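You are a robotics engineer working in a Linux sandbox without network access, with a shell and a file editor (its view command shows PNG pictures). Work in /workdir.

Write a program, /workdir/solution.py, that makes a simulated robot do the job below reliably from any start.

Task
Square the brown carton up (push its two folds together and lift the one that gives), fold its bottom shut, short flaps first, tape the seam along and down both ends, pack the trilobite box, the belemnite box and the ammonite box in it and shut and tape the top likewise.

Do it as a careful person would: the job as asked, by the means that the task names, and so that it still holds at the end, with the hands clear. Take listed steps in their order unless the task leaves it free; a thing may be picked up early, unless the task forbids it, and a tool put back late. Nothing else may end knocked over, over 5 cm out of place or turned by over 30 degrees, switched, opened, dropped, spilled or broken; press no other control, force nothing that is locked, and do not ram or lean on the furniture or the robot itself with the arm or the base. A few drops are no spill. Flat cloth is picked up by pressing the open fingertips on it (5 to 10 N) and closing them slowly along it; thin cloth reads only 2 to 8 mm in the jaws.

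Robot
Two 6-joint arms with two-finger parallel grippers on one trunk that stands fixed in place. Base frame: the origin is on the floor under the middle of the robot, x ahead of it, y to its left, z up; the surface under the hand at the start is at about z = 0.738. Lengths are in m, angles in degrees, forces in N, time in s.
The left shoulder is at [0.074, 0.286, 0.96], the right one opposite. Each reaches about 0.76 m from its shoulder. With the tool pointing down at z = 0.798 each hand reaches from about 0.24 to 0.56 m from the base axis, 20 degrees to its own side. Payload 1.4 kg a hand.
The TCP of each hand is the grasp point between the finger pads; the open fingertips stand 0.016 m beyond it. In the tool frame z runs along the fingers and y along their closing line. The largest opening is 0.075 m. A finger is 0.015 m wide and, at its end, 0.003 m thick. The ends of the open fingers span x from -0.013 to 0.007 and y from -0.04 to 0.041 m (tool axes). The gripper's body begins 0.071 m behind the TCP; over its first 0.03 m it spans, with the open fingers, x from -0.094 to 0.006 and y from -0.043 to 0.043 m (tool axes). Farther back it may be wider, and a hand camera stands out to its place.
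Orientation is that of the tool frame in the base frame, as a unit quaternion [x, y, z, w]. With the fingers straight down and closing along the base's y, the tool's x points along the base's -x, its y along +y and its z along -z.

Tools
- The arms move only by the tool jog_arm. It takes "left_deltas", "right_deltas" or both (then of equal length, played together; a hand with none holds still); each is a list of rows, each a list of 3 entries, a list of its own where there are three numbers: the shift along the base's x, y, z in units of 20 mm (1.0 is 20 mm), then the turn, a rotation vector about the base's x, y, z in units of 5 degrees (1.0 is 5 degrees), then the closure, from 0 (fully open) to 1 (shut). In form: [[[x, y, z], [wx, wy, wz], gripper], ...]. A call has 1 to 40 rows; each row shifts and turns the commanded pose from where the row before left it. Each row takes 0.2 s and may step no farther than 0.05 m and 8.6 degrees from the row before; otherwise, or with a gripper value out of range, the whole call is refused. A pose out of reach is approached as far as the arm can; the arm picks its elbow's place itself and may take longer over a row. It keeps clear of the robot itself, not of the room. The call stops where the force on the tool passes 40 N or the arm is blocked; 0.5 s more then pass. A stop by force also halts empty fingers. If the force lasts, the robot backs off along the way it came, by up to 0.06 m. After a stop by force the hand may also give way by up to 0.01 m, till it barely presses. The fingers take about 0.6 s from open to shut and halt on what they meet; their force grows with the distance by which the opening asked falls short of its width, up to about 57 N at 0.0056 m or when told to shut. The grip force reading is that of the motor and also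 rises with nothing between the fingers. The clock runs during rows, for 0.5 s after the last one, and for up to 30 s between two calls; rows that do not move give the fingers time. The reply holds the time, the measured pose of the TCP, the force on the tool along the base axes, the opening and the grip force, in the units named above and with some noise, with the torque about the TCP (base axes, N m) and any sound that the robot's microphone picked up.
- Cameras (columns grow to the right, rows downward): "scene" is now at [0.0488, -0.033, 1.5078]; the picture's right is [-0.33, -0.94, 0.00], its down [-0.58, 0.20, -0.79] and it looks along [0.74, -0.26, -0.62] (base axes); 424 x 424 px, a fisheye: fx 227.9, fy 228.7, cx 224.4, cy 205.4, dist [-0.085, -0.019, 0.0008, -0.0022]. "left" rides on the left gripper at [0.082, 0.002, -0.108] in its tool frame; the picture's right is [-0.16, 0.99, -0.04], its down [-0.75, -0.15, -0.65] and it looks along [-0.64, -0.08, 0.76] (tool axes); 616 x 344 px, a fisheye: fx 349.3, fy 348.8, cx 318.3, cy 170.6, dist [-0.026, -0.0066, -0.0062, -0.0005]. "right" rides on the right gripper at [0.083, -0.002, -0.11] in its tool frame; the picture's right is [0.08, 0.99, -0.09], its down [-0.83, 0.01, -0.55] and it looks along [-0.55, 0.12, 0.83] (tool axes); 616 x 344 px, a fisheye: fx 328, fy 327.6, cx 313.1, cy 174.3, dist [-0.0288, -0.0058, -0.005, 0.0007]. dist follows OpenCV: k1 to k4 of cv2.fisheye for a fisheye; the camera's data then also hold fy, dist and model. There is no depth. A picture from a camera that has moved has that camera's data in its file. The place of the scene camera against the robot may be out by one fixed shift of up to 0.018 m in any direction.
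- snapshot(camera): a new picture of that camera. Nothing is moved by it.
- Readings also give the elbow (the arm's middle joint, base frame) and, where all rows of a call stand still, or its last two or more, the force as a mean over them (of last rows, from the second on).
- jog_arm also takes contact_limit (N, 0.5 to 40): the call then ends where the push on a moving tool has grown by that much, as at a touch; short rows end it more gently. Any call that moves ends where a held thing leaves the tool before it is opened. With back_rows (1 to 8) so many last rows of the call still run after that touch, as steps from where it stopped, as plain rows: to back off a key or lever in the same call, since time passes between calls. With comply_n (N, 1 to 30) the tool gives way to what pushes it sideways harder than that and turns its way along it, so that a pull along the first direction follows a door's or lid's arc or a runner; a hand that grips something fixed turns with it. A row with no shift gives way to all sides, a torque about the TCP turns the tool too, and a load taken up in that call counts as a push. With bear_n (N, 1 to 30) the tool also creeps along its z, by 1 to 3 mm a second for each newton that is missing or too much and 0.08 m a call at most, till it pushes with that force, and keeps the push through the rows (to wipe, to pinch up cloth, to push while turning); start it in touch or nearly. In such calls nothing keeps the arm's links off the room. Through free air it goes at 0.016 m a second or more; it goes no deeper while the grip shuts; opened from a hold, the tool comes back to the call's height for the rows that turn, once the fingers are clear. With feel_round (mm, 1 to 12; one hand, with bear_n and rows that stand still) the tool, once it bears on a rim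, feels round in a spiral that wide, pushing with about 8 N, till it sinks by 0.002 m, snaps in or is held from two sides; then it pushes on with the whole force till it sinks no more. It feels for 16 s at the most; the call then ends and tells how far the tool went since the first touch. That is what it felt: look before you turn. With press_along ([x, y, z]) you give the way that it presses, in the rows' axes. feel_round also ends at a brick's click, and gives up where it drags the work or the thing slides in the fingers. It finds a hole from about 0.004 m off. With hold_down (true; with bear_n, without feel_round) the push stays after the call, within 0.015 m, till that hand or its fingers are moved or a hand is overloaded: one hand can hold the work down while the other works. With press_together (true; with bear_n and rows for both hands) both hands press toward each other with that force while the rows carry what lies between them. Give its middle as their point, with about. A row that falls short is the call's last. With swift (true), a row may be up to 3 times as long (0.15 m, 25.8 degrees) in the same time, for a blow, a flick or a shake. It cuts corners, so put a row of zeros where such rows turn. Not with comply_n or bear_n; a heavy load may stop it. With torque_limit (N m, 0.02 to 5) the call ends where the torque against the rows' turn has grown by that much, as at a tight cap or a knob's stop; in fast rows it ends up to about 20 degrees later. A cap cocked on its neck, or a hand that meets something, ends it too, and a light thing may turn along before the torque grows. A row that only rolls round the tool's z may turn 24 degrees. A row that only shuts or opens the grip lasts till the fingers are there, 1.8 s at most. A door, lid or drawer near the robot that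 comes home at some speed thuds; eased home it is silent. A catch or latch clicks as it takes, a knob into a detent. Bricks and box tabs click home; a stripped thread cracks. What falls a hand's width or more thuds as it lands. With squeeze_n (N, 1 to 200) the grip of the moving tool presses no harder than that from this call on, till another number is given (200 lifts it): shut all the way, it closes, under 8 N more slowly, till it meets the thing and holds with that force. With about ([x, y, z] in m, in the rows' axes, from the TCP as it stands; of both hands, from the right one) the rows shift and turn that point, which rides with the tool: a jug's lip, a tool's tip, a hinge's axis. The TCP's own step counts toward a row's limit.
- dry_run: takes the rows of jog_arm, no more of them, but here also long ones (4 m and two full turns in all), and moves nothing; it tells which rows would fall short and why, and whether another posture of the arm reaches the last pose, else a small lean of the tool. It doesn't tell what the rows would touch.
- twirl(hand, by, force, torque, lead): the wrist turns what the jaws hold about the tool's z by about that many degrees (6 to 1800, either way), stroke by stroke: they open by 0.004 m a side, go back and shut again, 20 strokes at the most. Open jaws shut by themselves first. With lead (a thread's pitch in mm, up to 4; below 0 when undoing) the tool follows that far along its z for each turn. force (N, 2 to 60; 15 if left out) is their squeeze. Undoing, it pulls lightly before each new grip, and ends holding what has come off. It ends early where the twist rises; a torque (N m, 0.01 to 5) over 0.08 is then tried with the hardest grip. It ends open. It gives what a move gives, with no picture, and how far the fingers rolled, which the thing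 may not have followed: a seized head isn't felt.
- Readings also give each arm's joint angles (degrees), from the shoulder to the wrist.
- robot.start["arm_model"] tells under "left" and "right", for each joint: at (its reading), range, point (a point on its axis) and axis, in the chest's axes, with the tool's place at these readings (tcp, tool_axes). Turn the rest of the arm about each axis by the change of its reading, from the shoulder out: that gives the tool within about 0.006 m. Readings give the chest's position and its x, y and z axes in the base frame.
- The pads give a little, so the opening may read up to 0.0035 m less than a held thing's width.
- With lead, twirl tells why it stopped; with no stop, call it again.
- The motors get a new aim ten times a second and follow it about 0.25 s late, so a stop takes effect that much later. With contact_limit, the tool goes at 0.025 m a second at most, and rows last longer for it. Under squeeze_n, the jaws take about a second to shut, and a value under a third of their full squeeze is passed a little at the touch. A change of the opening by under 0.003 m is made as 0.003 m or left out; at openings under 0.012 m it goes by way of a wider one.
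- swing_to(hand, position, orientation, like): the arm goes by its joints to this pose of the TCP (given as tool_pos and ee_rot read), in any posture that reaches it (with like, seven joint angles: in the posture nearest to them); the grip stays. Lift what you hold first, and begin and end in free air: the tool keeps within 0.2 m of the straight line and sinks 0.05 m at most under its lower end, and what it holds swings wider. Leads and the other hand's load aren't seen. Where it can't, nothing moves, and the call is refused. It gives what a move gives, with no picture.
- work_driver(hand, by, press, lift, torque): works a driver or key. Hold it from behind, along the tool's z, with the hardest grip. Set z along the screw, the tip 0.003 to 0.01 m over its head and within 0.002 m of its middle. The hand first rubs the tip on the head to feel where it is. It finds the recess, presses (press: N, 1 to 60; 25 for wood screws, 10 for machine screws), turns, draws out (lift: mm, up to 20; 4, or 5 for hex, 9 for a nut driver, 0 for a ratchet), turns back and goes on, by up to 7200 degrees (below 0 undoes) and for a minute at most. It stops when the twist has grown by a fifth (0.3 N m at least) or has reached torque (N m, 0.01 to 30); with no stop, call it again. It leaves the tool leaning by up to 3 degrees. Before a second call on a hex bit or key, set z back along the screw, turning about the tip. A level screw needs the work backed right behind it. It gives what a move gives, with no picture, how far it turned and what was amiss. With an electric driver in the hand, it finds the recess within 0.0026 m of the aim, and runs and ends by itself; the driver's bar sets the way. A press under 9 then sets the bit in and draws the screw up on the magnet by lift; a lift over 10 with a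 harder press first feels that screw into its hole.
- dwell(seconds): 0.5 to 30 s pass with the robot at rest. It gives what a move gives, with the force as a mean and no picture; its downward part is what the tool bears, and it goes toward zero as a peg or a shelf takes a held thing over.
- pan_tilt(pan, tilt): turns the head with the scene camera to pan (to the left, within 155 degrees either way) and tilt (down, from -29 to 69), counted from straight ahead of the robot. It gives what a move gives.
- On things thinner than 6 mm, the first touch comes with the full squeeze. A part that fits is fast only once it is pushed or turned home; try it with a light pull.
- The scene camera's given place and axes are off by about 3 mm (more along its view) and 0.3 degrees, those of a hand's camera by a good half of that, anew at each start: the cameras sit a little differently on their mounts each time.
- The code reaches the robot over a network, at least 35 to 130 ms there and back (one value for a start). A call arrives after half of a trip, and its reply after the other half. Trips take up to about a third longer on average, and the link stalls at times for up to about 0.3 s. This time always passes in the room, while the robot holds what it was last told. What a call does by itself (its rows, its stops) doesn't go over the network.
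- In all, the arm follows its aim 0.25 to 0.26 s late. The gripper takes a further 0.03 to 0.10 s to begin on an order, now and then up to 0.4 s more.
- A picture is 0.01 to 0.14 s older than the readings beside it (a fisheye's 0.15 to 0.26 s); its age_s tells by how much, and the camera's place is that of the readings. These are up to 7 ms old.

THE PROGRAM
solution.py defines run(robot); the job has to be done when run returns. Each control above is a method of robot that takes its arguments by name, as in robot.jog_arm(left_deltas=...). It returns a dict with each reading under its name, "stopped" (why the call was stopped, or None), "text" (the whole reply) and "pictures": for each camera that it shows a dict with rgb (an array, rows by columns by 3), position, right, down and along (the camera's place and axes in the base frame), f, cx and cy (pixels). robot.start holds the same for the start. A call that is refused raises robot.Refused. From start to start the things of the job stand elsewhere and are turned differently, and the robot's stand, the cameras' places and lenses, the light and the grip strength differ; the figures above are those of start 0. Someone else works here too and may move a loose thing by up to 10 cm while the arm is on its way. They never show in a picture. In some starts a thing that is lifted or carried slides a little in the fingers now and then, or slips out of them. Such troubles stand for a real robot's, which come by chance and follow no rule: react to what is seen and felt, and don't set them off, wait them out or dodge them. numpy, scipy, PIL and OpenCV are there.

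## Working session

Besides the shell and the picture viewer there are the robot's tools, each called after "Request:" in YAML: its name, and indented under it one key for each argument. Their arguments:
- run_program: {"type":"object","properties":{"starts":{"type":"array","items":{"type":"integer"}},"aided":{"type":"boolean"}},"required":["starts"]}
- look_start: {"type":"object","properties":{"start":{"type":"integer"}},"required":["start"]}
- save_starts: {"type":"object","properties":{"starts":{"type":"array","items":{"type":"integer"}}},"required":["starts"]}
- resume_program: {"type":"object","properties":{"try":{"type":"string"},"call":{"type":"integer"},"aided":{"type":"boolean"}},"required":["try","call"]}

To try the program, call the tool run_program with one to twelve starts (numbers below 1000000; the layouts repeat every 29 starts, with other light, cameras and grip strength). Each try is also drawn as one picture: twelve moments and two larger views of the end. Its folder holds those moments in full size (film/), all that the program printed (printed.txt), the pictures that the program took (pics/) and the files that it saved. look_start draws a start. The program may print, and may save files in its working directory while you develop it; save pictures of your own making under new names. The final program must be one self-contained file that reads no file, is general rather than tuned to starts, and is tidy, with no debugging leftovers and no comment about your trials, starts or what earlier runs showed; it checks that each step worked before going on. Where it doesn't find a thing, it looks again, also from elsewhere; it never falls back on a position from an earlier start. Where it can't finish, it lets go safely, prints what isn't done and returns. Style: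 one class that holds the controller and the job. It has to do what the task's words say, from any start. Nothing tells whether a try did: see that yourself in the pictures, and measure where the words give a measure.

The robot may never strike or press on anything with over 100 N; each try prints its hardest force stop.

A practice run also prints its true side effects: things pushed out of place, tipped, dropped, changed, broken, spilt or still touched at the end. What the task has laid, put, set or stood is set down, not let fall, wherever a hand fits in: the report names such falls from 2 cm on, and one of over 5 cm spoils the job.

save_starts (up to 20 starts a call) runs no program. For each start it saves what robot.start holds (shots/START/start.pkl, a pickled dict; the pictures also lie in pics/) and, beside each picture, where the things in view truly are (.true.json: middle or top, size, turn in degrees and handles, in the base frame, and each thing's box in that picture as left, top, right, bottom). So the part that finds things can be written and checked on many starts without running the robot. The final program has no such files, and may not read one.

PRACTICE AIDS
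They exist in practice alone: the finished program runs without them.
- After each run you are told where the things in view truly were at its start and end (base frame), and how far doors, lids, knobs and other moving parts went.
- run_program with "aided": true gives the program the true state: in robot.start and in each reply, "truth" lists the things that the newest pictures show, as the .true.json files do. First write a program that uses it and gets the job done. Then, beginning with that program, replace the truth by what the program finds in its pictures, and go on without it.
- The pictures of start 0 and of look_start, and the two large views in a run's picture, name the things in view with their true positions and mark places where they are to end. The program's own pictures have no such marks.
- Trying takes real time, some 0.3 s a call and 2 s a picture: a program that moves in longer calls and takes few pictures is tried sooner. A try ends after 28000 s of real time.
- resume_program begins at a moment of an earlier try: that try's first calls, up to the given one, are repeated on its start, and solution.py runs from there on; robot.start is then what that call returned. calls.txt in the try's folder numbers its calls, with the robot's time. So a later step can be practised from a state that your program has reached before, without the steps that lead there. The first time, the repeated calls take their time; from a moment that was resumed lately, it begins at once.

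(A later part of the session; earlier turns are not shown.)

View /tmp/a.png

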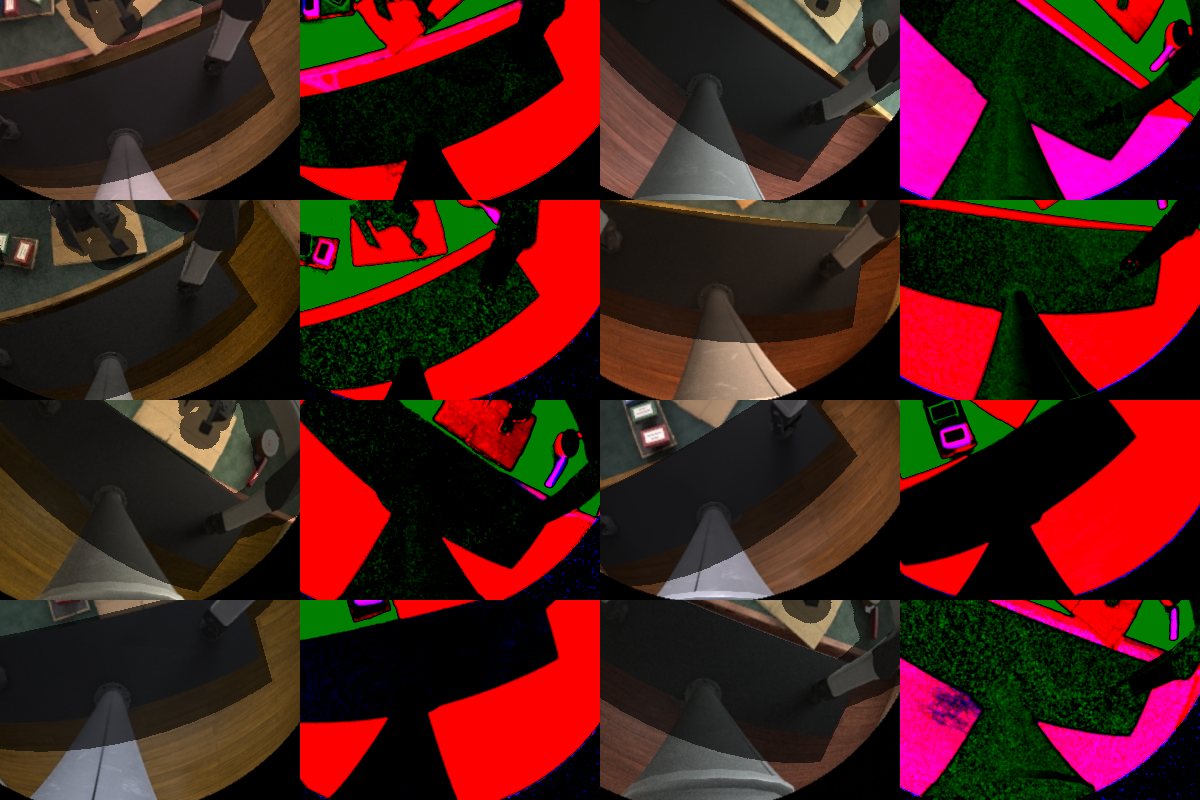

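```bash
cd /workdir && ls && wc -l src/*.py dev/*.py
```

```text
dev
pics
runs
shots
solution.py
src
start0
  133 src/a_head.py
   93 src/b_shapes.py
  149 src/c_sight.py
  178 src/m_motion.py
   80 src/n_look.py
  157 dev/base.py
   11 dev/crop.py
    7 dev/data.py
  125 dev/dev2.py
   20 dev/exp038.py
   28 dev/fake.py
   30 dev/ident.py
   29 dev/kin.py
   18 dev/lay.py
   15 dev/mont.py
   11 dev/show.py
   20 dev/viz.py
   21 dev/vt.py
 1125 total
```

```bash
cd /workdir && cat src/a_head.py src/b_shapes.py
```

```text
import cv2
import numpy as np
from scipy.optimize import least_squares

# The arms: lengths in m, angles in degrees, torques in N m.
SIDE = {"left": -1.0, "right": 1.0}
MATE = {"left": "right", "right": "left"}
UPPER_ARM, FOREARM, WRIST = 0.264, np.array([0.245, 0.0, 0.06]), 0.074
HAND = np.array([0.044, 0.0, 0.1663])
JOINT_LOW = np.array([-120, -40, 28, -85, 8, -116.0])
JOINT_HIGH = np.array([120, 112, 170, 85, 172, 116.0])
COMPLIANCE = np.array([0.72, 0.72, 0.72, 5.7, 5.7, 5.7])
FLEX = np.array([0.0, 0.06, 0.15, 0.45, 0.9, 0.9])
FRICTION = np.array([0.45, 1.1, 0.75, 0.75, 0.8, 0.6])
TIP = np.array([-0.003, 0.0, 0.016])
TCP = np.zeros(3)
OPENING = 0.075
X, Y, Z = np.eye(3)


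def rot(axis, degrees):
    """Rotation matrix (or an array of them) about a coordinate axis."""
    c, s = np.cos(np.radians(degrees)), np.sin(np.radians(degrees))
    i = "xyz".index(axis)
    j, k = (i + 1) % 3, (i + 2) % 3
    m = np.zeros(np.shape(degrees) + (3, 3))
    m[..., i, i], m[..., j, j], m[..., k, k], m[..., j, k], m[..., k, j] = 1, c, c, -s, s
    return m


DOWN = rot("y", 180)


def turn_by(vector):
    return cv2.Rodrigues(np.radians(np.asarray(vector, float)))[0]


def turn_of(matrix):
    return np.degrees(cv2.Rodrigues(matrix)[0].ravel())


def from_quaternion(q):
    length = np.linalg.norm(q[:3]) + 1e-12
    return turn_by(np.asarray(q[:3]) / length * np.degrees(2 * np.arctan2(length, q[3])))


def unit(v):
    return np.asarray(v, float) / np.linalg.norm(v, axis=-1, keepdims=True)


def wrap(degrees, period=360):
    return (degrees + period / 2) % period - period / 2


def heading(v):
    return np.degrees(np.arctan2(v[1], v[0]))


def shoulder(hand):
    return np.array([0.06, -0.3 * SIDE[hand], 0.96])


def inverse(hand, p, axes):
    """Joint angles for tool poses."""
    side, fore = SIDE[hand], np.linalg.norm(FOREARM)
    w = p - axes @ HAND - shoulder(hand)
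    yaw = np.degrees(np.arctan2(w[..., 1], w[..., 0]))
    m = rot("z", -yaw) @ axes @ rot("y", -90)
    pitch = np.arctan2(-m[..., 2, 0], m[..., 0, 0])
    r = np.hypot(w[..., 0], w[..., 1]) - 0.02 - WRIST * np.cos(pitch)
    z = w[..., 2] + WRIST * np.sin(pitch)
    cosine = (r * r + z * z - UPPER_ARM ** 2 - fore ** 2) / (2 * UPPER_ARM * fore)
    bend = np.arccos(np.clip(cosine, -1, 1))
    lift = np.degrees(np.arctan2(r, z) - np.arctan2(fore * np.sin(bend), UPPER_ARM + fore * np.cos(bend)))
    elbow = np.degrees(bend + np.arctan2(FOREARM[2], FOREARM[0]))
    return np.stack([side * yaw, lift, elbow, np.degrees(pitch) - lift - elbow + 90,
                     90 - side * np.degrees(np.arcsin(np.clip(m[..., 1, 0], -1, 1))),
                     side * np.degrees(np.arctan2(-m[..., 1, 2], m[..., 1, 1]))], -1)


def forward(hand, q):
    """Tool position and axes, with a point on each joint and its axis."""
    side = SIDE[hand]
    plane = rot("z", side * q[0])
    wrist = plane @ rot("y", q[1] + q[2] + q[3] - 90)
    axes = wrist @ rot("z", -side * (q[4] - 90)) @ rot("x", side * q[5]) @ rot("y", 90)
    points = np.cumsum([shoulder(hand), 0.02 * plane[:, 0], plane @ rot("y", q[1]) @ Z * UPPER_ARM,
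                        plane @ rot("y", q[1] + q[2] - 90) @ FOREARM, WRIST * wrist[:, 0], TCP], 0)
    hinges = np.array([side * Z, plane[:, 1], plane[:, 1], plane[:, 1], -side * wrist[:, 2], side * axes[:, 2]])
    return points[-1] + axes @ HAND, axes, points, hinges


def joint_margin(q):
    return np.minimum(q - JOINT_LOW, JOINT_HIGH - q).min(-1)


# Balls (x, y, z, radius in mm, tool axes) that fill a finger and the rest of a hand.
FINGER_BALLS = np.array([[-9, 1, 12, 3], [3, 1, 12, 3], [-22, 3, -5, 6], [1, 3, -5, 6], [-38, 7, -25, 10],
                         [-20, 7, -25, 10], [-2, 7, -25, 10], [-52, 11, -43, 13], [-28, 11, -43, 13],
                         [-4, 11, -43, 13], [-83, 12, -56, 12]]) / 1000
HAND_BALLS = np.array([[x, y, -76, 15] for x in (-81, -44, -7) for y in (-31, 0, 31)]
                      + [[-44, 0, z, 31] for z in (-110, -140, -170)]
                      + [[10, 0, -120, 12], [45, 0, -120, 12], [85, -8, -120, 21], [85, 8, -120, 21]]) / 1000
STAND = (np.array([0.0, 0.0, 0.828]), np.eye(3), np.array([0.175, 0.46, 0.028]))


def arm_balls(hand, p, axes, opening=0.0):
    """Centres and radii of balls that fill the hand and the forearm in these poses; the fingertips come first."""
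    q = inverse(hand, p, axes)
    finger = FINGER_BALLS + [0, opening / 2, 0, 0]
    balls = np.vstack([np.stack([finger, finger * [1, -1, 1, 1]], 1).reshape(-1, 4), HAND_BALLS])
    plane = rot("z", SIDE[hand] * q[..., 0])
    link = plane @ rot("y", q[..., 1:4].sum(-1) - 90)
    knuckle = p - axes @ HAND
    wrist = knuckle - WRIST * link[..., 0]
    elbow = shoulder(hand) + 0.02 * plane[..., 0] + (plane @ rot("y", q[..., 1]))[..., 2] * UPPER_ARM
    arm = np.stack([knuckle + 0.06 * link[..., 2]] + [wrist + (elbow - wrist) * k for k in (0, 0.25, 0.5, 0.75, 1)], -2)
    return (np.concatenate([p[..., None, :] + balls[:, :3] @ np.swapaxes(axes, -1, -2), arm], -2),
            np.r_[balls[:, 3], [0.04] * 6])


def box_distance(points, box):
    centre, axes, half = box
    d = np.abs((points - centre) @ axes) - half
    return np.linalg.norm(np.maximum(d, 0), axis=-1) + np.minimum(d.max(-1), 0)


# A spread of the tool's orientations, from straight down to level.
STANCES = np.array([rot("z", way) @ rot("y", lean) @ rot("z", roll - way) @ DOWN for lean in range(0, 91, 8)
                    for way in np.arange(0, 360, 360 / int(1 + 40 * np.sin(np.radians(lean))))
                    for roll in range(0, 360, 15)])


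# The things. The carton's x runs along its short walls and its y along its long walls, from the middle of its foot.
LONG, SHORT, WALL, FLAP, CARD = 0.2, 0.14, 0.091, 0.07, 0.0035
TUBE = WALL / 2 + FLAP + 0.001
FACES = {"left": Y, "right": -Y, "near": -X, "far": X}
CORNERS = np.array([[i, j, k] for i in (-1, 1) for j in (-1, 1) for k in (-1, 1)])
# The gun's x runs from its handle to its roller; z points up from its middle as it lies.
GUN_HEIGHT, GUN_WEIGHT = 0.029, 4.5
HANDLE, ROLL, ROLLER = np.array([[-0.092, -0.0175, 0], [0.034, 0.0075, 0], [0.141, -0.05, 0]])
GUN = [(HANDLE, np.eye(3), np.array([0.062, 0.011, 0.016])), (ROLLER, np.eye(3), np.array([0.011, 0.011, 0.027]))] + [
    (ROLL, rot("z", turn), np.array([0.052, 0.0215, 0.025])) for turn in (0, 45, 90, 135)]
LEAFLET = [(np.array([0.1, 0, 0.095]), rot("y", 18), np.array([0.065, 0.21, 0.15]))]
BOARD = np.array([0.06, 0.135, 0.007])
SPECIMENS = {"trilobite": [-1, -0.1, 1.1], "belemnite": [-0.8, 1.1, -0.3], "ammonite": [2, -1, -1]}


def frame(place):
    """Origin and axes that belong to a place (x, y, z, heading)."""
    return np.array(place[:3], float), rot("z", place[3])


def at(place, *point):
    origin, axes = frame(place)
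    return origin + np.squeeze(np.array(point, float)) @ axes.T


def placed(place, boxes):
    origin, axes = frame(place)
    return [(origin + axes @ centre, axes @ own, half) for centre, own, half in boxes]


def slab(start, end, across, half_width, half_thickness=0.002):
    along = unit(end - start)
    return ((start + end) / 2, np.stack([across, along, np.cross(across, along)], 1),
            np.array([half_width, np.linalg.norm(end - start) / 2, half_thickness]))


def folds(angle):
    """The folds of the lying carton, opened so far: lower left, lower right, upper right, upper left."""
    lower = np.array([[0, LONG / 2, CARD], [0, -LONG / 2, CARD]])
    return np.vstack([lower, lower[::-1] + SHORT * rot("x", -angle) @ -Y])


def lying_carton(angle):
    corners = folds(angle)
    return [slab(corners[i - 1], corners[i], X, TUBE - 0.001, CARD) for i in range(4)]


def flap_point(height, face, angle, radius, out=0.0):
    """A point of an upper flap, bent in so far, of the standing carton with its rim at this height."""
    normal, c, s = FACES[face], np.cos(np.radians(angle)), np.sin(np.radians(angle))
    hinge = normal * [SHORT / 2, LONG / 2, 0] + (height - CARD * abs(normal[1])) * Z
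    return hinge + radius * (c * Z - s * normal) + out * (c * normal + s * Z)


def standing_carton(height, flaps):
    """Its four flaps, then its four walls."""
    tops, walls = [], []
    for (face, normal), angle in zip(FACES.items(), flaps):
        across, half = np.cross(Z, normal), (LONG if normal[0] else SHORT) / 2
        tops.append(slab(*(flap_point(height, face, angle, r, CARD / 2) for r in (0, FLAP)), across, half - 0.004))
        hinge = flap_point(height, face, 0, 0, CARD / 2)
        walls.append(slab(hinge * [1, 1, 0], hinge, across, half))
    return tops + walls


def flat_outline():
    """Points on the outline of the flat carton's upper face, and the outward normal at each."""
    middle, end = LONG / 2 - SHORT, -LONG / 2 - SHORT
    edges = [([-0.036, LONG / 2], [0.036, LONG / 2], Y), ([-0.039, end], [0.039, end], -Y)]
    for k in (-1, 1):
        edges += [([0.055 * k, LONG / 2 - 0.004], [0.105 * k, LONG / 2 - 0.004], Y),
                  ([0.055 * k, end + 0.004], [0.108 * k, end + 0.004], -Y),
                  ([(TUBE - CARD) * k, LONG / 2 - 0.012], [(TUBE - CARD) * k, middle + 0.012], k * X),
                  ([TUBE * k, middle - 0.012], [TUBE * k, end + 0.012], k * X)]
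    runs = [np.linspace(a, b, int(np.hypot(*np.subtract(a, b)) / 0.012) + 1) for a, b, _ in edges]
    points = np.vstack(runs)
    return (np.c_[points, np.interp(points[:, 1], [middle, LONG / 2], [2 * CARD + 0.005, 2 * CARD])],
            np.vstack([[edge[2]] * len(run) for edge, run in zip(edges, runs)]))


def grid(*ranges):
    return np.stack(np.meshgrid(*ranges, indexing="ij"), -1).reshape(-1, len(ranges))


def ring(centre, radius, count=10):
    return centre + radius * rot("z", np.arange(count) * 360 / count)[:, :, 0]


def border(half_x, half_y, z=0.0, count=5):
    steps = np.linspace(-0.85, 0.85, count)
    return np.vstack([grid(steps * half_x, [-half_y, half_y], [z]), grid([-half_x, half_x], steps * half_y, [z])])
```

```bash
cd /workdir && cat src/c_sight.py src/m_motion.py src/n_look.py
```

```text
# Pictures. A view is a picture with its camera's place, axes and lens.
def view_of(picture):
    u, _, v = np.linalg.svd(np.array([picture[key] for key in ("right", "down", "along")], float).T)
    return {"rgb": np.asarray(picture["rgb"], np.float32), "position": np.array(picture["position"], float),
            "axes": u @ v, "focus": np.array([picture["f"], picture["fy"]]),
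            "middle": np.array([picture["cx"], picture["cy"]]), "lens": np.r_[picture["dist"][::-1], 1]}


def project(view, points):
    q = (points - view["position"]) @ view["axes"]
    radius = np.hypot(q[..., 0], q[..., 1]) + 1e-9
    angle = np.arctan2(radius, q[..., 2])
    bent = angle * np.polyval(view["lens"], np.minimum(angle, 1.2) ** 2)
    return q[..., :2] * (bent / radius)[..., None] * view["focus"] + view["middle"]


def ground(view, pixels, z):
    """Where the rays through these pixels reach the height z."""
    m = (pixels - view["middle"]) / view["focus"]
    angle = bent = np.linalg.norm(m, axis=-1, keepdims=True) + 1e-9
    for _ in range(8):
        angle = bent / np.polyval(view["lens"], np.minimum(angle, 1.2) ** 2)
    rays = np.concatenate([m * np.sin(angle) / bent, np.cos(angle)], -1) @ view["axes"].T
    return view["position"] + rays * ((z - view["position"][2]) / rays[..., 2])[..., None]


def sample(image, pixels):
    """An image's values at these pixels; 0 outside it."""
    flat = pixels.reshape(-1, 2).astype(np.float32)
    rows = np.resize(flat, (len(flat) // 512 + 1, 512, 2))
    values = cv2.remap(image.astype(np.float32), rows, None, cv2.INTER_LINEAR)
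    return values.reshape(-1, *image.shape[2:])[:len(flat)].reshape(pixels.shape[:-1] + image.shape[2:])


def spread(image, size):
    return cv2.dilate(image.astype(np.float32), cv2.getStructuringElement(cv2.MORPH_ELLIPSE, (size, size)))


def ramp(value, low, high):
    return np.clip((value - low) / (high - low), 0, 1)


def silhouette(view, boxes, corner=0, zoom=1, shape=None):
    mask = np.zeros(shape or view["rgb"].shape[:2], np.uint8)
    for outline in project(view, np.array([centre + (CORNERS * half) @ axes.T for centre, axes, half in boxes]).reshape(-1, 8, 3)):
        hull = cv2.convexHull(np.round(((outline - corner + 0.5) * zoom - 0.5) * 16).astype(np.int32))
        cv2.fillConvexPoly(mask, hull, 1, cv2.LINE_8, 4)
    return mask


def classify(view, table):
    """Add to a view how much each pixel looks like felt, card, red plastic or paper, from 0 to 1."""
    rgb = view["rgb"] + 8
    spots = project(view, grid(np.arange(0.25, 0.62, 0.01), np.arange(-0.7, 0.3, 0.01), [table]))
    colours = sample(np.log(cv2.blur(rgb, (3, 3))), spots)[sample(view["clear"], spots) > 0.99]
    redness = colours @ [1.2, -1, 0]
    felt = np.median(colours[redness < np.percentile(redness, 40)], 0)
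    for _ in range(3):
        off = colours - felt
        felt = np.median(colours[(np.ptp(off, axis=1) < 0.12) & (np.abs(off.mean(1)) < 0.4)], 0)
    tint = np.log(cv2.GaussianBlur(rgb, (0, 0), 0.6)) - felt
    red, blue, bright = tint[..., 0] - tint[..., 1], tint[..., 2] - tint[..., 1], tint.mean(-1)
    warmth = rgb[..., 0] - 1.2 * np.exp(felt[0] - felt[2]) * rgb[..., 2]
    view["tint"] = tint
    view["felt"] = ramp(np.hypot(red, blue), 0.2, 0.1) * ramp(np.abs(bright), 0.7, 0.45)
    view["card"] = spread(ramp(red - blue, 0.36, 0.46), 3) * ramp(warmth / np.maximum(spread(warmth, 3), 5), 0.15, 0.85)
    view["red"] = ramp(red + 0.7 * blue, 0.35, 0.6)
    view["paper"] = ramp(bright, 0.35, 0.7)


def search(view, probes, places):
    """The place at which the probes (an image and points of the thing, each) read most, and their mean reading."""
    total = 0
    for image, points in probes:
        world = places[:, None, :3] + points @ rot("z", -places[:, 3])
        total = total + sample((2 * image - 1) * view["clear"], project(view, world)).mean(1)
    return places[total.argmax()], total.max() / len(probes)


def home_in(view, probes, places):
    for step in (0.008, 0.003, 0.001):
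        place, score = search(view, probes, places)
        places = place + grid(*[np.arange(-2, 3) * step] * 2, [0], np.arange(-2, 3) * step * 400)
    return search(view, probes, places)


def fit(view, weights, shape, start, steps):
    """The parameters whose shape covers most weight, and the mean weight that it covers."""
    cols, rows, width, height = cv2.boundingRect(spread(silhouette(view, shape(start)), 81).astype(np.uint8))
    window = cv2.resize(weights[rows:rows + height, cols:cols + width].astype(np.float32), None, fx=3, fy=3)

    def covered(parameters):
        return window[silhouette(view, shape(parameters), (cols, rows), 3, window.shape) > 0]

    best, moves = np.array(start, float), np.diag(steps)[np.nonzero(steps)]
    most = covered(best).sum()
    for scale in 0.5 ** np.arange(6):
        for _ in range(8):
            before = most
            for move in np.vstack([moves, -moves]) * scale:
                gain = covered(best + move).sum()
                if gain > most:
                    best, most = best + move, gain
            if most == before:
                break
    return best, most / (np.abs(covered(best)).sum() + 500)


def edge_pixels(view, points, normals, reach):
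    """Where a bright face gives way to dark near these points of its outline, and which of them show that."""
    pixels = project(view, points)
    out = unit(project(view, points + 0.002 * normals) - pixels)
    offsets = np.arange(-reach - 4, reach + 4.1, 0.5)
    lines = pixels[:, None] + offsets[:, None] * out[:, None]
    light = sample(cv2.GaussianBlur(view["rgb"][..., 0], (0, 0), 0.7), lines)
    drop = light[:, 4:-12] - light[:, 12:-4]
    around = drop.argmax(1)[:, None] + np.arange(2, 15)
    profile = np.take_along_axis(light, around, 1)
    slope = np.maximum(-np.diff(profile), 0) ** 2 + 1e-6
    found = pixels + out * ((offsets[around[:, 1:]] - 0.25) * slope).sum(1, keepdims=True) / slope.sum(1, keepdims=True)
    seen = np.take_along_axis(sample(view["clear"], lines), around, 1).min(1) > 0.99
    return found, seen & (profile[:, -1] < 0.6 * profile[:, 0])


def labels(view, centre, reach, step):
    """The white labels that lie at the height of this centre and near it: place, length and tint of each one's frame."""
    span = np.arange(-reach, reach, step)
    pixels = project(view, centre + grid(span, span, [0])).reshape(len(span), -1, 2)
    light = sample(view["rgb"].min(-1), pixels)
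    closing = np.ones((int(0.007 / step) | 1,) * 2)
    white = cv2.morphologyEx(light, cv2.MORPH_CLOSE, closing)
    white = cv2.morphologyEx(white, cv2.MORPH_OPEN, cv2.getStructuringElement(cv2.MORPH_ELLIPSE, (int(0.012 / step) | 1,) * 2))
    white = (white > 0.76 * spread(white, int(0.024 / step) | 1)) & (white > 90)
    found = []
    for contour in cv2.findContours(white.astype(np.uint8), cv2.RETR_LIST, cv2.CHAIN_APPROX_NONE)[0]:
        m = cv2.moments(contour)
        if m["m00"] * step ** 2 < 0.0008:
            continue
        spreads, ways = np.linalg.eigh(np.array([[m["mu02"], m["mu11"]], [m["mu11"], m["mu20"]]]) / m["m00"])
        width, length = (np.sqrt(12 * spreads) + 1) * step
        if 0.045 < length < 0.08 and 1.3 < length / width < 2.6 and m["m00"] > 0.9 * 12 * np.sqrt(spreads.prod()):
            middle = centre + np.array([m["m01"], m["m10"], 0]) / m["m00"] * step - [reach, reach, 0]
            place = np.r_[middle, wrap(heading(ways[:, 1]), 180)]
            lid, label = (np.median(sample(view["rgb"] + 8, project(view, at(place, border(length / 2 + d, width / 2 + d)))), 0)
                          for d in (0.006, -0.005))
            found.append((place, length, np.log(lid / label) - np.log(lid / label).mean()))
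    return found


class Packer:
    def __init__(self, robot):
        self.robot = robot
        self.reading = robot.start
        self.offset = {hand: np.zeros(6) for hand in SIDE}
        self.shift = {hand: np.zeros(3) for hand in SIDE}
        self.load = {hand: (0.0, TCP) for hand in SIDE}
        self.closure = {hand: 0.0 for hand in SIDE}
        self.obstacles = {"stand": STAND}
        self.sight, self.table = np.zeros(6), 0.74
        self.sent, self.goal, self.slack, self.aim = {}, {}, {}, {}
        for hand in SIDE:
            self.resync(hand)

    # ------------------------------------------------------------------ motion

    def call(self, name, **arguments):
        reply = getattr(self.robot, name)(**arguments)
        if "left_tool_pos" in reply:
            self.reading = reply
        return reply

    def joints(self, hand):
        return np.delete(np.array(self.reading[hand + "_joint angles"], float), 2)

    def width(self, hand):
        return self.reading[hand + "_grip_width"]

    def torques(self, hand, q, push=TCP, point=TIP):
        """Joint torques from the arm's own weight, and from its load and its push at a point of the tool."""
        p, axes, points, hinges = forward(hand, q)
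        centres = np.array([points[1:3].mean(0), points[2:4].mean(0), points[4], points[4] + 0.035 * axes[:, 2],
                            p + axes @ [-0.04, 0, -0.09]])
        weights = np.triu(np.ones((6, 6)))[:, 1:] * [12.8, 9.8, 4.4, 3.4, 7.4]
        own = np.cross(weights @ centres - weights.sum(1)[:, None] * points, -Z)
        weight, centre = self.load[hand]
        outer = np.cross(p + axes @ centre - points, -weight * Z) - np.cross(p + axes @ point - points, push)
        return (own * hinges).sum(1), (outer * hinges).sum(1)

    def true_pose(self, hand, q):
        p, axes = forward(hand, q + self.offset[hand] + FLEX * sum(self.torques(hand, q)))[:2]
        return p + self.shift[hand], axes

    def pose(self, hand, point=TCP):
        """Where a point of the tool truly is, and the tool's axes."""
        p, axes = self.true_pose(hand, self.joints(hand))
        return p + axes @ point, axes

    def aimed(self, hand, point=TCP):
        p, axes = self.aim[hand][:2]
        return p + axes @ point, axes

    def resync(self, hand):
        self.sent[hand] = np.array(self.reading[hand + "_tool_pos"]), from_quaternion(self.reading[hand + "_ee_rot"])
        self.goal[hand], self.slack[hand] = self.joints(hand), np.zeros(6)
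        self.aim[hand] = (*self.pose(hand), np.zeros(3), TIP)

    def margin(self, hand, p, axes, point=TCP):
        """Degrees left to the nearest joint limit in these poses."""
        return joint_margin(inverse(hand, p - axes @ point - self.shift[hand], axes) - self.offset[hand])

    def balls(self, hand, p, axes, opening=0.0):
        centres, radii = arm_balls(hand, p - self.shift[hand], axes, opening)
        return centres + self.shift[hand], radii

    def gaps(self, hand, p, axes, point=TCP, opening=0.0, other=None, work=()):
        """Room between the arm in these poses and each obstacle, the other arm, and the work that the fingertips may touch."""
        centres, radii = self.balls(hand, p - axes @ point, axes, opening)
        room = {name: (box_distance(centres, box) - radii).min(-1) for name, box in self.obstacles.items()}
        for i, box in enumerate(work):
            room[i] = (box_distance(centres[..., 8:, :], box) - radii[8:]).min(-1)
        mate = MATE[hand]
        if other is not False:
            theirs, sizes = self.balls(mate, *(other or self.aim[mate])[:2], self.width(mate))
            apart = (centres ** 2).sum(-1)[..., None] - 2 * centres @ theirs.T + (theirs ** 2).sum(-1)
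            room["arm"] = (np.sqrt(np.abs(apart)) - radii[:, None] - sizes).min((-1, -2))
        return room

    def ease(self, hand, p, axes, point=TIP, **more):
        """How comfortable poses are: below 0 they can't be taken, at 1 there is room to spare."""
        ease = np.minimum(self.margin(hand, p, axes, point) / 15, 1)
        able = ease > -0.5
        if able.any():
            p = np.broadcast_to(p, axes.shape[:-1])
            room = np.min(list(self.gaps(hand, p[able], axes[able], point, **more).values()), 0)
            ease[able] = np.minimum(ease[able], room / 0.025)
        ease[~able] -= 5
        return ease

    def wanted_joints(self, hand, aim):
        """The readings that belong to an aim, and how far the motors give under its forces."""
        q = inverse(hand, aim[0] - self.shift[hand], aim[1])
        own, outer = self.torques(hand, q, *aim[2:])
        return q - self.offset[hand] - FLEX * (own + outer), COMPLIANCE * outer

    def line(self, hand, stops, point=TIP, step=0.03, turn=6.0, start=None):
        """Aims, one per row, that lead a point of the tool straight through (position, axes[, push]) stops."""
        aims = [start or self.aim[hand]]
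        for stop in stops:
            p0, axes0, push0 = aims[-1][:3]
            p0 = p0 + axes0 @ point
            spin = turn_of(stop[1] @ axes0.T)
            push = stop[2] if len(stop) > 2 else TCP
            count = int(max(np.linalg.norm(stop[0] - p0) / step, np.linalg.norm(spin) / turn,
                            np.linalg.norm(push - push0) / 3) - 1e-6) + 1
            for t in np.arange(1, count + 1) / count:
                axes = turn_by(spin * t) @ axes0
                aims.append((p0 + (stop[0] - p0) * t - axes @ point, axes, push0 + (push - push0) * t, point))
        return aims[1:]

    def arc(self, hand, p, axes, point=TIP, pace=6.0):
        """Aims that lead to a pose by evenly turning joints, with a soft start and end."""
        q0 = inverse(hand, self.aim[hand][0] - self.shift[hand], self.aim[hand][1])
        q1 = inverse(hand, p - axes @ point - self.shift[hand], axes)
        count = int(np.abs((q1 - q0) * [1.3, 1.3, 1, 1, 1, 0.9]).max() / pace) + 2
        t = np.arange(1, count + 1) / count
        poses = [forward(hand, q0 + (q1 - q0) * k)[:2] for k in t - np.sin(2 * np.pi * t) / 14]
        return [(p + self.shift[hand], axes, TCP, point) for p, axes in poses]

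    def command(self, hand, aim):
        """The pose to send for an aim: past it by what the joints give and by their friction."""
        q, give = self.wanted_joints(hand, aim)
        goal = q - give
        change = goal - self.goal[hand]
        self.slack[hand] += np.minimum(np.abs(change) / 0.25, 1) * (np.sign(change) * FRICTION - self.slack[hand])
        self.goal[hand], self.aim[hand] = goal, aim
        return forward(hand, np.clip(goal + self.slack[hand], JOINT_LOW, JOINT_HIGH))[:2]

    def play(self, paths, **options):
        """Run the hands' aims together; False if the robot stopped short."""
        rows = {hand: [] for hand in paths}
        for i in range(max(map(len, paths.values()))):
            steps = {}
            for hand, path in paths.items():
                p, axes = self.command(hand, path[min(i, len(path) - 1)])
                steps[hand] = (p - self.sent[hand][0]) / 0.02, turn_of(axes @ self.sent[hand][1].T) / 5
                self.sent[hand] = p, axes
            parts = int(max(max(np.linalg.norm(d) / 2.45, np.linalg.norm(w) / 1.69) for d, w in steps.values())) + 1
            for hand, (d, w) in steps.items():
                rows[hand] += [[(d / parts).tolist(), (w / parts).tolist(), float(self.closure[hand])]] * parts
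        for i in range(0, len(rows[hand]), 40):
            reply = self.call("jog_arm", **{hand + "_deltas": rows[hand][i:i + 40] for hand in paths}, **options)
            if reply["stopped"] or any("out of reach" in key for key in reply):
                for hand in paths:
                    self.resync(hand)
                return False
        return True

    def move(self, hand, *stops, point=TIP, step=0.03, turn=6.0, **options):
        return self.play({hand: self.line(hand, stops, point, step, turn)}, **options)

    def nudge(self, hand, by, push=TCP, point=TIP, **options):
        p, axes = self.aimed(hand, point)
        return self.move(hand, (p + by, axes, push), point=point, **options)

    def swing(self, hand, p, axes, point=TIP, pace=6.0):
        return self.play({hand: self.arc(hand, p, axes, point, pace)})

    def jaws(self, hand, opening, **options):
        self.closure[hand] = float(np.clip(1 - opening / OPENING, 0, 1))
        self.play({hand: [self.aim[hand]]}, **options)

    def miss(self, hand, point=TIP):
        return self.pose(hand, point)[0] - self.aimed(hand, point)[0]

    def settle(self, *hands, point=TIP, within=0.0015, tries=3):
        """Work off what friction leaves between aim and pose, in free air."""
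        for _ in range(tries):
            late = [hand for hand in hands if np.linalg.norm(self.miss(hand, point)) > within]
            if not late:
                return
            for hand in late:
                error = self.wanted_joints(hand, self.aim[hand])[0] - self.joints(hand)
                slack = self.slack[hand]
                onward = np.where(error * slack > 0, slack + error * [1, 1, 1, 0.6, 0.6, 0.6], np.sign(error) * FRICTION * 0.8)
                self.slack[hand] = np.where(np.abs(error) > [0.1, 0.1, 0.12, 0.2, 0.2, 0.4], np.clip(onward, -3, 3), slack)
            self.play({hand: [self.aim[hand]] for hand in late})


    # ------------------------------------------------------------------ sight

    def look(self, camera="scene"):
        return self.prepare(camera, self.call("snapshot", camera=camera)["pictures"][camera])

    def prepare(self, camera, picture):
        """A view from where the camera truly is, in which the arms are marked."""
        view = dict(view_of(picture), camera=camera)
        if camera == "scene":
            view["mount"] = view["position"], view["axes"]
        else:
            p, axes = np.array(self.reading[camera + "_tool_pos"]), from_quaternion(self.reading[camera + "_ee_rot"])
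            view["mount"], view["joints"] = ((view["position"] - p) @ axes, axes.T @ view["axes"]), self.joints(camera)
        self.set_camera(view)
        clear = 1 - silhouette(view, [(STAND[0] + y * Y, STAND[1], STAND[2] * [1, 0.1, 1])
                                      for y in np.arange(-0.42, 0.43, 0.07) if camera == "scene"])
        for hand in SIDE:
            centres, radii = self.balls(hand, *self.pose(hand), self.width(hand))
            limbs = np.linspace(centres[-1], [centres[-5], shoulder(hand) - 0.06 * Z], 12).reshape(-1, 3)
            centres, radii = np.vstack([centres, limbs]), np.r_[radii, [0.038] * 24] + (0.005 if hand == camera else 0.012)
            ahead = (centres - view["position"]) @ view["axes"]
            for pixel, radius, q in zip(project(view, centres), radii, ahead):
                if q[2] > radius:
                    cv2.circle(clear, (int(pixel[0]), int(pixel[1])), int(view["focus"][0] * radius / np.linalg.norm(q)) + 1, 0, -1)
        view["clear"] = clear * (cv2.blur(view["rgb"].max(-1), (5, 5)) > 14)
        if camera == "scene":
            classify(view, self.table)
        return view

    def set_camera(self, view):
        if view["camera"] == "scene":
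            view["position"], view["axes"] = view["mount"][0] + self.sight[:3], turn_by(self.sight[3:]) @ view["mount"][1]
        else:
            p, axes = self.true_pose(view["camera"], view["joints"])
            view["position"], view["axes"] = p + axes @ view["mount"][0], axes @ view["mount"][1]

    def places(self, step=0.02, turns=range(0, 360, 15), near=None, reach=0.13):
        """Places to search: all over the table, or near one."""
        low, high = ([0.2, -0.85], [0.72, 0.42]) if near is None else (near[:2] - reach, near[:2] + reach)
        return grid(np.arange(low[0], high[0], step), np.arange(low[1], high[1], step), [self.table], turns)

    def spot_flat(self, view):
        face = grid(np.linspace(-0.1, 0.1, 4), np.linspace(-0.155, 0.155, 5), [0.01])
        place, score = home_in(view, [(view["card"], face), (view["card"], border(0.11, 0.164, 0.01)),
                                      (view["felt"], border(0.127, 0.18, 0.005))], self.places(0.025, range(-90, 90, 10)))
        return np.r_[at(place, 0, SHORT / 2, 0), place[3]], score

    def spot_gun(self, view, near=None):
        thing, lift = 1 - view["felt"], GUN_HEIGHT * Z
        handle = HANDLE + lift + grid(np.linspace(-0.052, 0.04, 5), [0], [0.008])
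        flanks = np.vstack([handle[:4] + 0.032 * Y, handle[:4] - 0.032 * Y, handle[:1] - 0.025 * X])
        place, score = home_in(view, [(spread(view["red"], 3), handle), (view["paper"], ring(ROLL + lift + 0.025 * Z, 0.04, 6)),
                                      (view["felt"], flanks)], self.places(0.015, range(-60, 121, 10), near))
        fitted = fit(view, (2 * thing - 1) * view["clear"], lambda p: placed(p + [0, 0, GUN_HEIGHT, 0], GUN), place, [0.004, 0.004, 0, 2])[0]
        return (fitted if np.linalg.norm(fitted[:2] - place[:2]) < 0.02 else place), score

    def spot_leaflet(self, view):
        across = np.linspace(-0.195, 0.195, 9)
        sides = grid([0.0, 0.02], [-0.23, 0.23], [0])
        return home_in(view, [(view["paper"], grid([0.005], across, [0.008])), (1 - view["felt"], grid([0.03], across, [0.09])),
                              (view["felt"], np.vstack([grid([-0.009], across, [0]), sides]))],
                       grid(np.arange(0.44, 0.86, 0.007), np.arange(-0.55, 0.2, 0.025), [self.table], range(-36, 37, 4)))

    def spot_board(self, view, near):
        rim = ramp(spread(view["tint"][..., 0] - 0.5 * view["tint"][..., 2], 3), 0.2, 0.55)
        return home_in(view, [(rim, border(BOARD[0] - 0.003, BOARD[1] - 0.003, 0.012, 8)),
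                              (view["felt"], border(BOARD[0] + 0.015, BOARD[1] + 0.02, 0.006, 6)),
                              (1 - view["felt"], border(BOARD[0] - 0.015, BOARD[1] - 0.02, 0.008, 6))],
                       self.places(0.008, range(0, 180, 6), near, 0.05))

    def spot_boxes(self, view):
        """The places of the lids and their labels' lengths, by the boxes' names."""
        found = {}
        for place, length, tint in labels(view, np.array([0.45, 0.0, self.table + 0.045]), 0.45, 0.0015):
            likeness = {name: tint @ unit(colour) for name, colour in SPECIMENS.items()}
            name = max(likeness, key=likeness.get)
            if likeness[name] > max(0.08, 0.8 * np.linalg.norm(tint), found.get(name, [0])[0]):
                found[name] = likeness[name], place, length
        return {name: value[1:] for name, value in found.items()}
```

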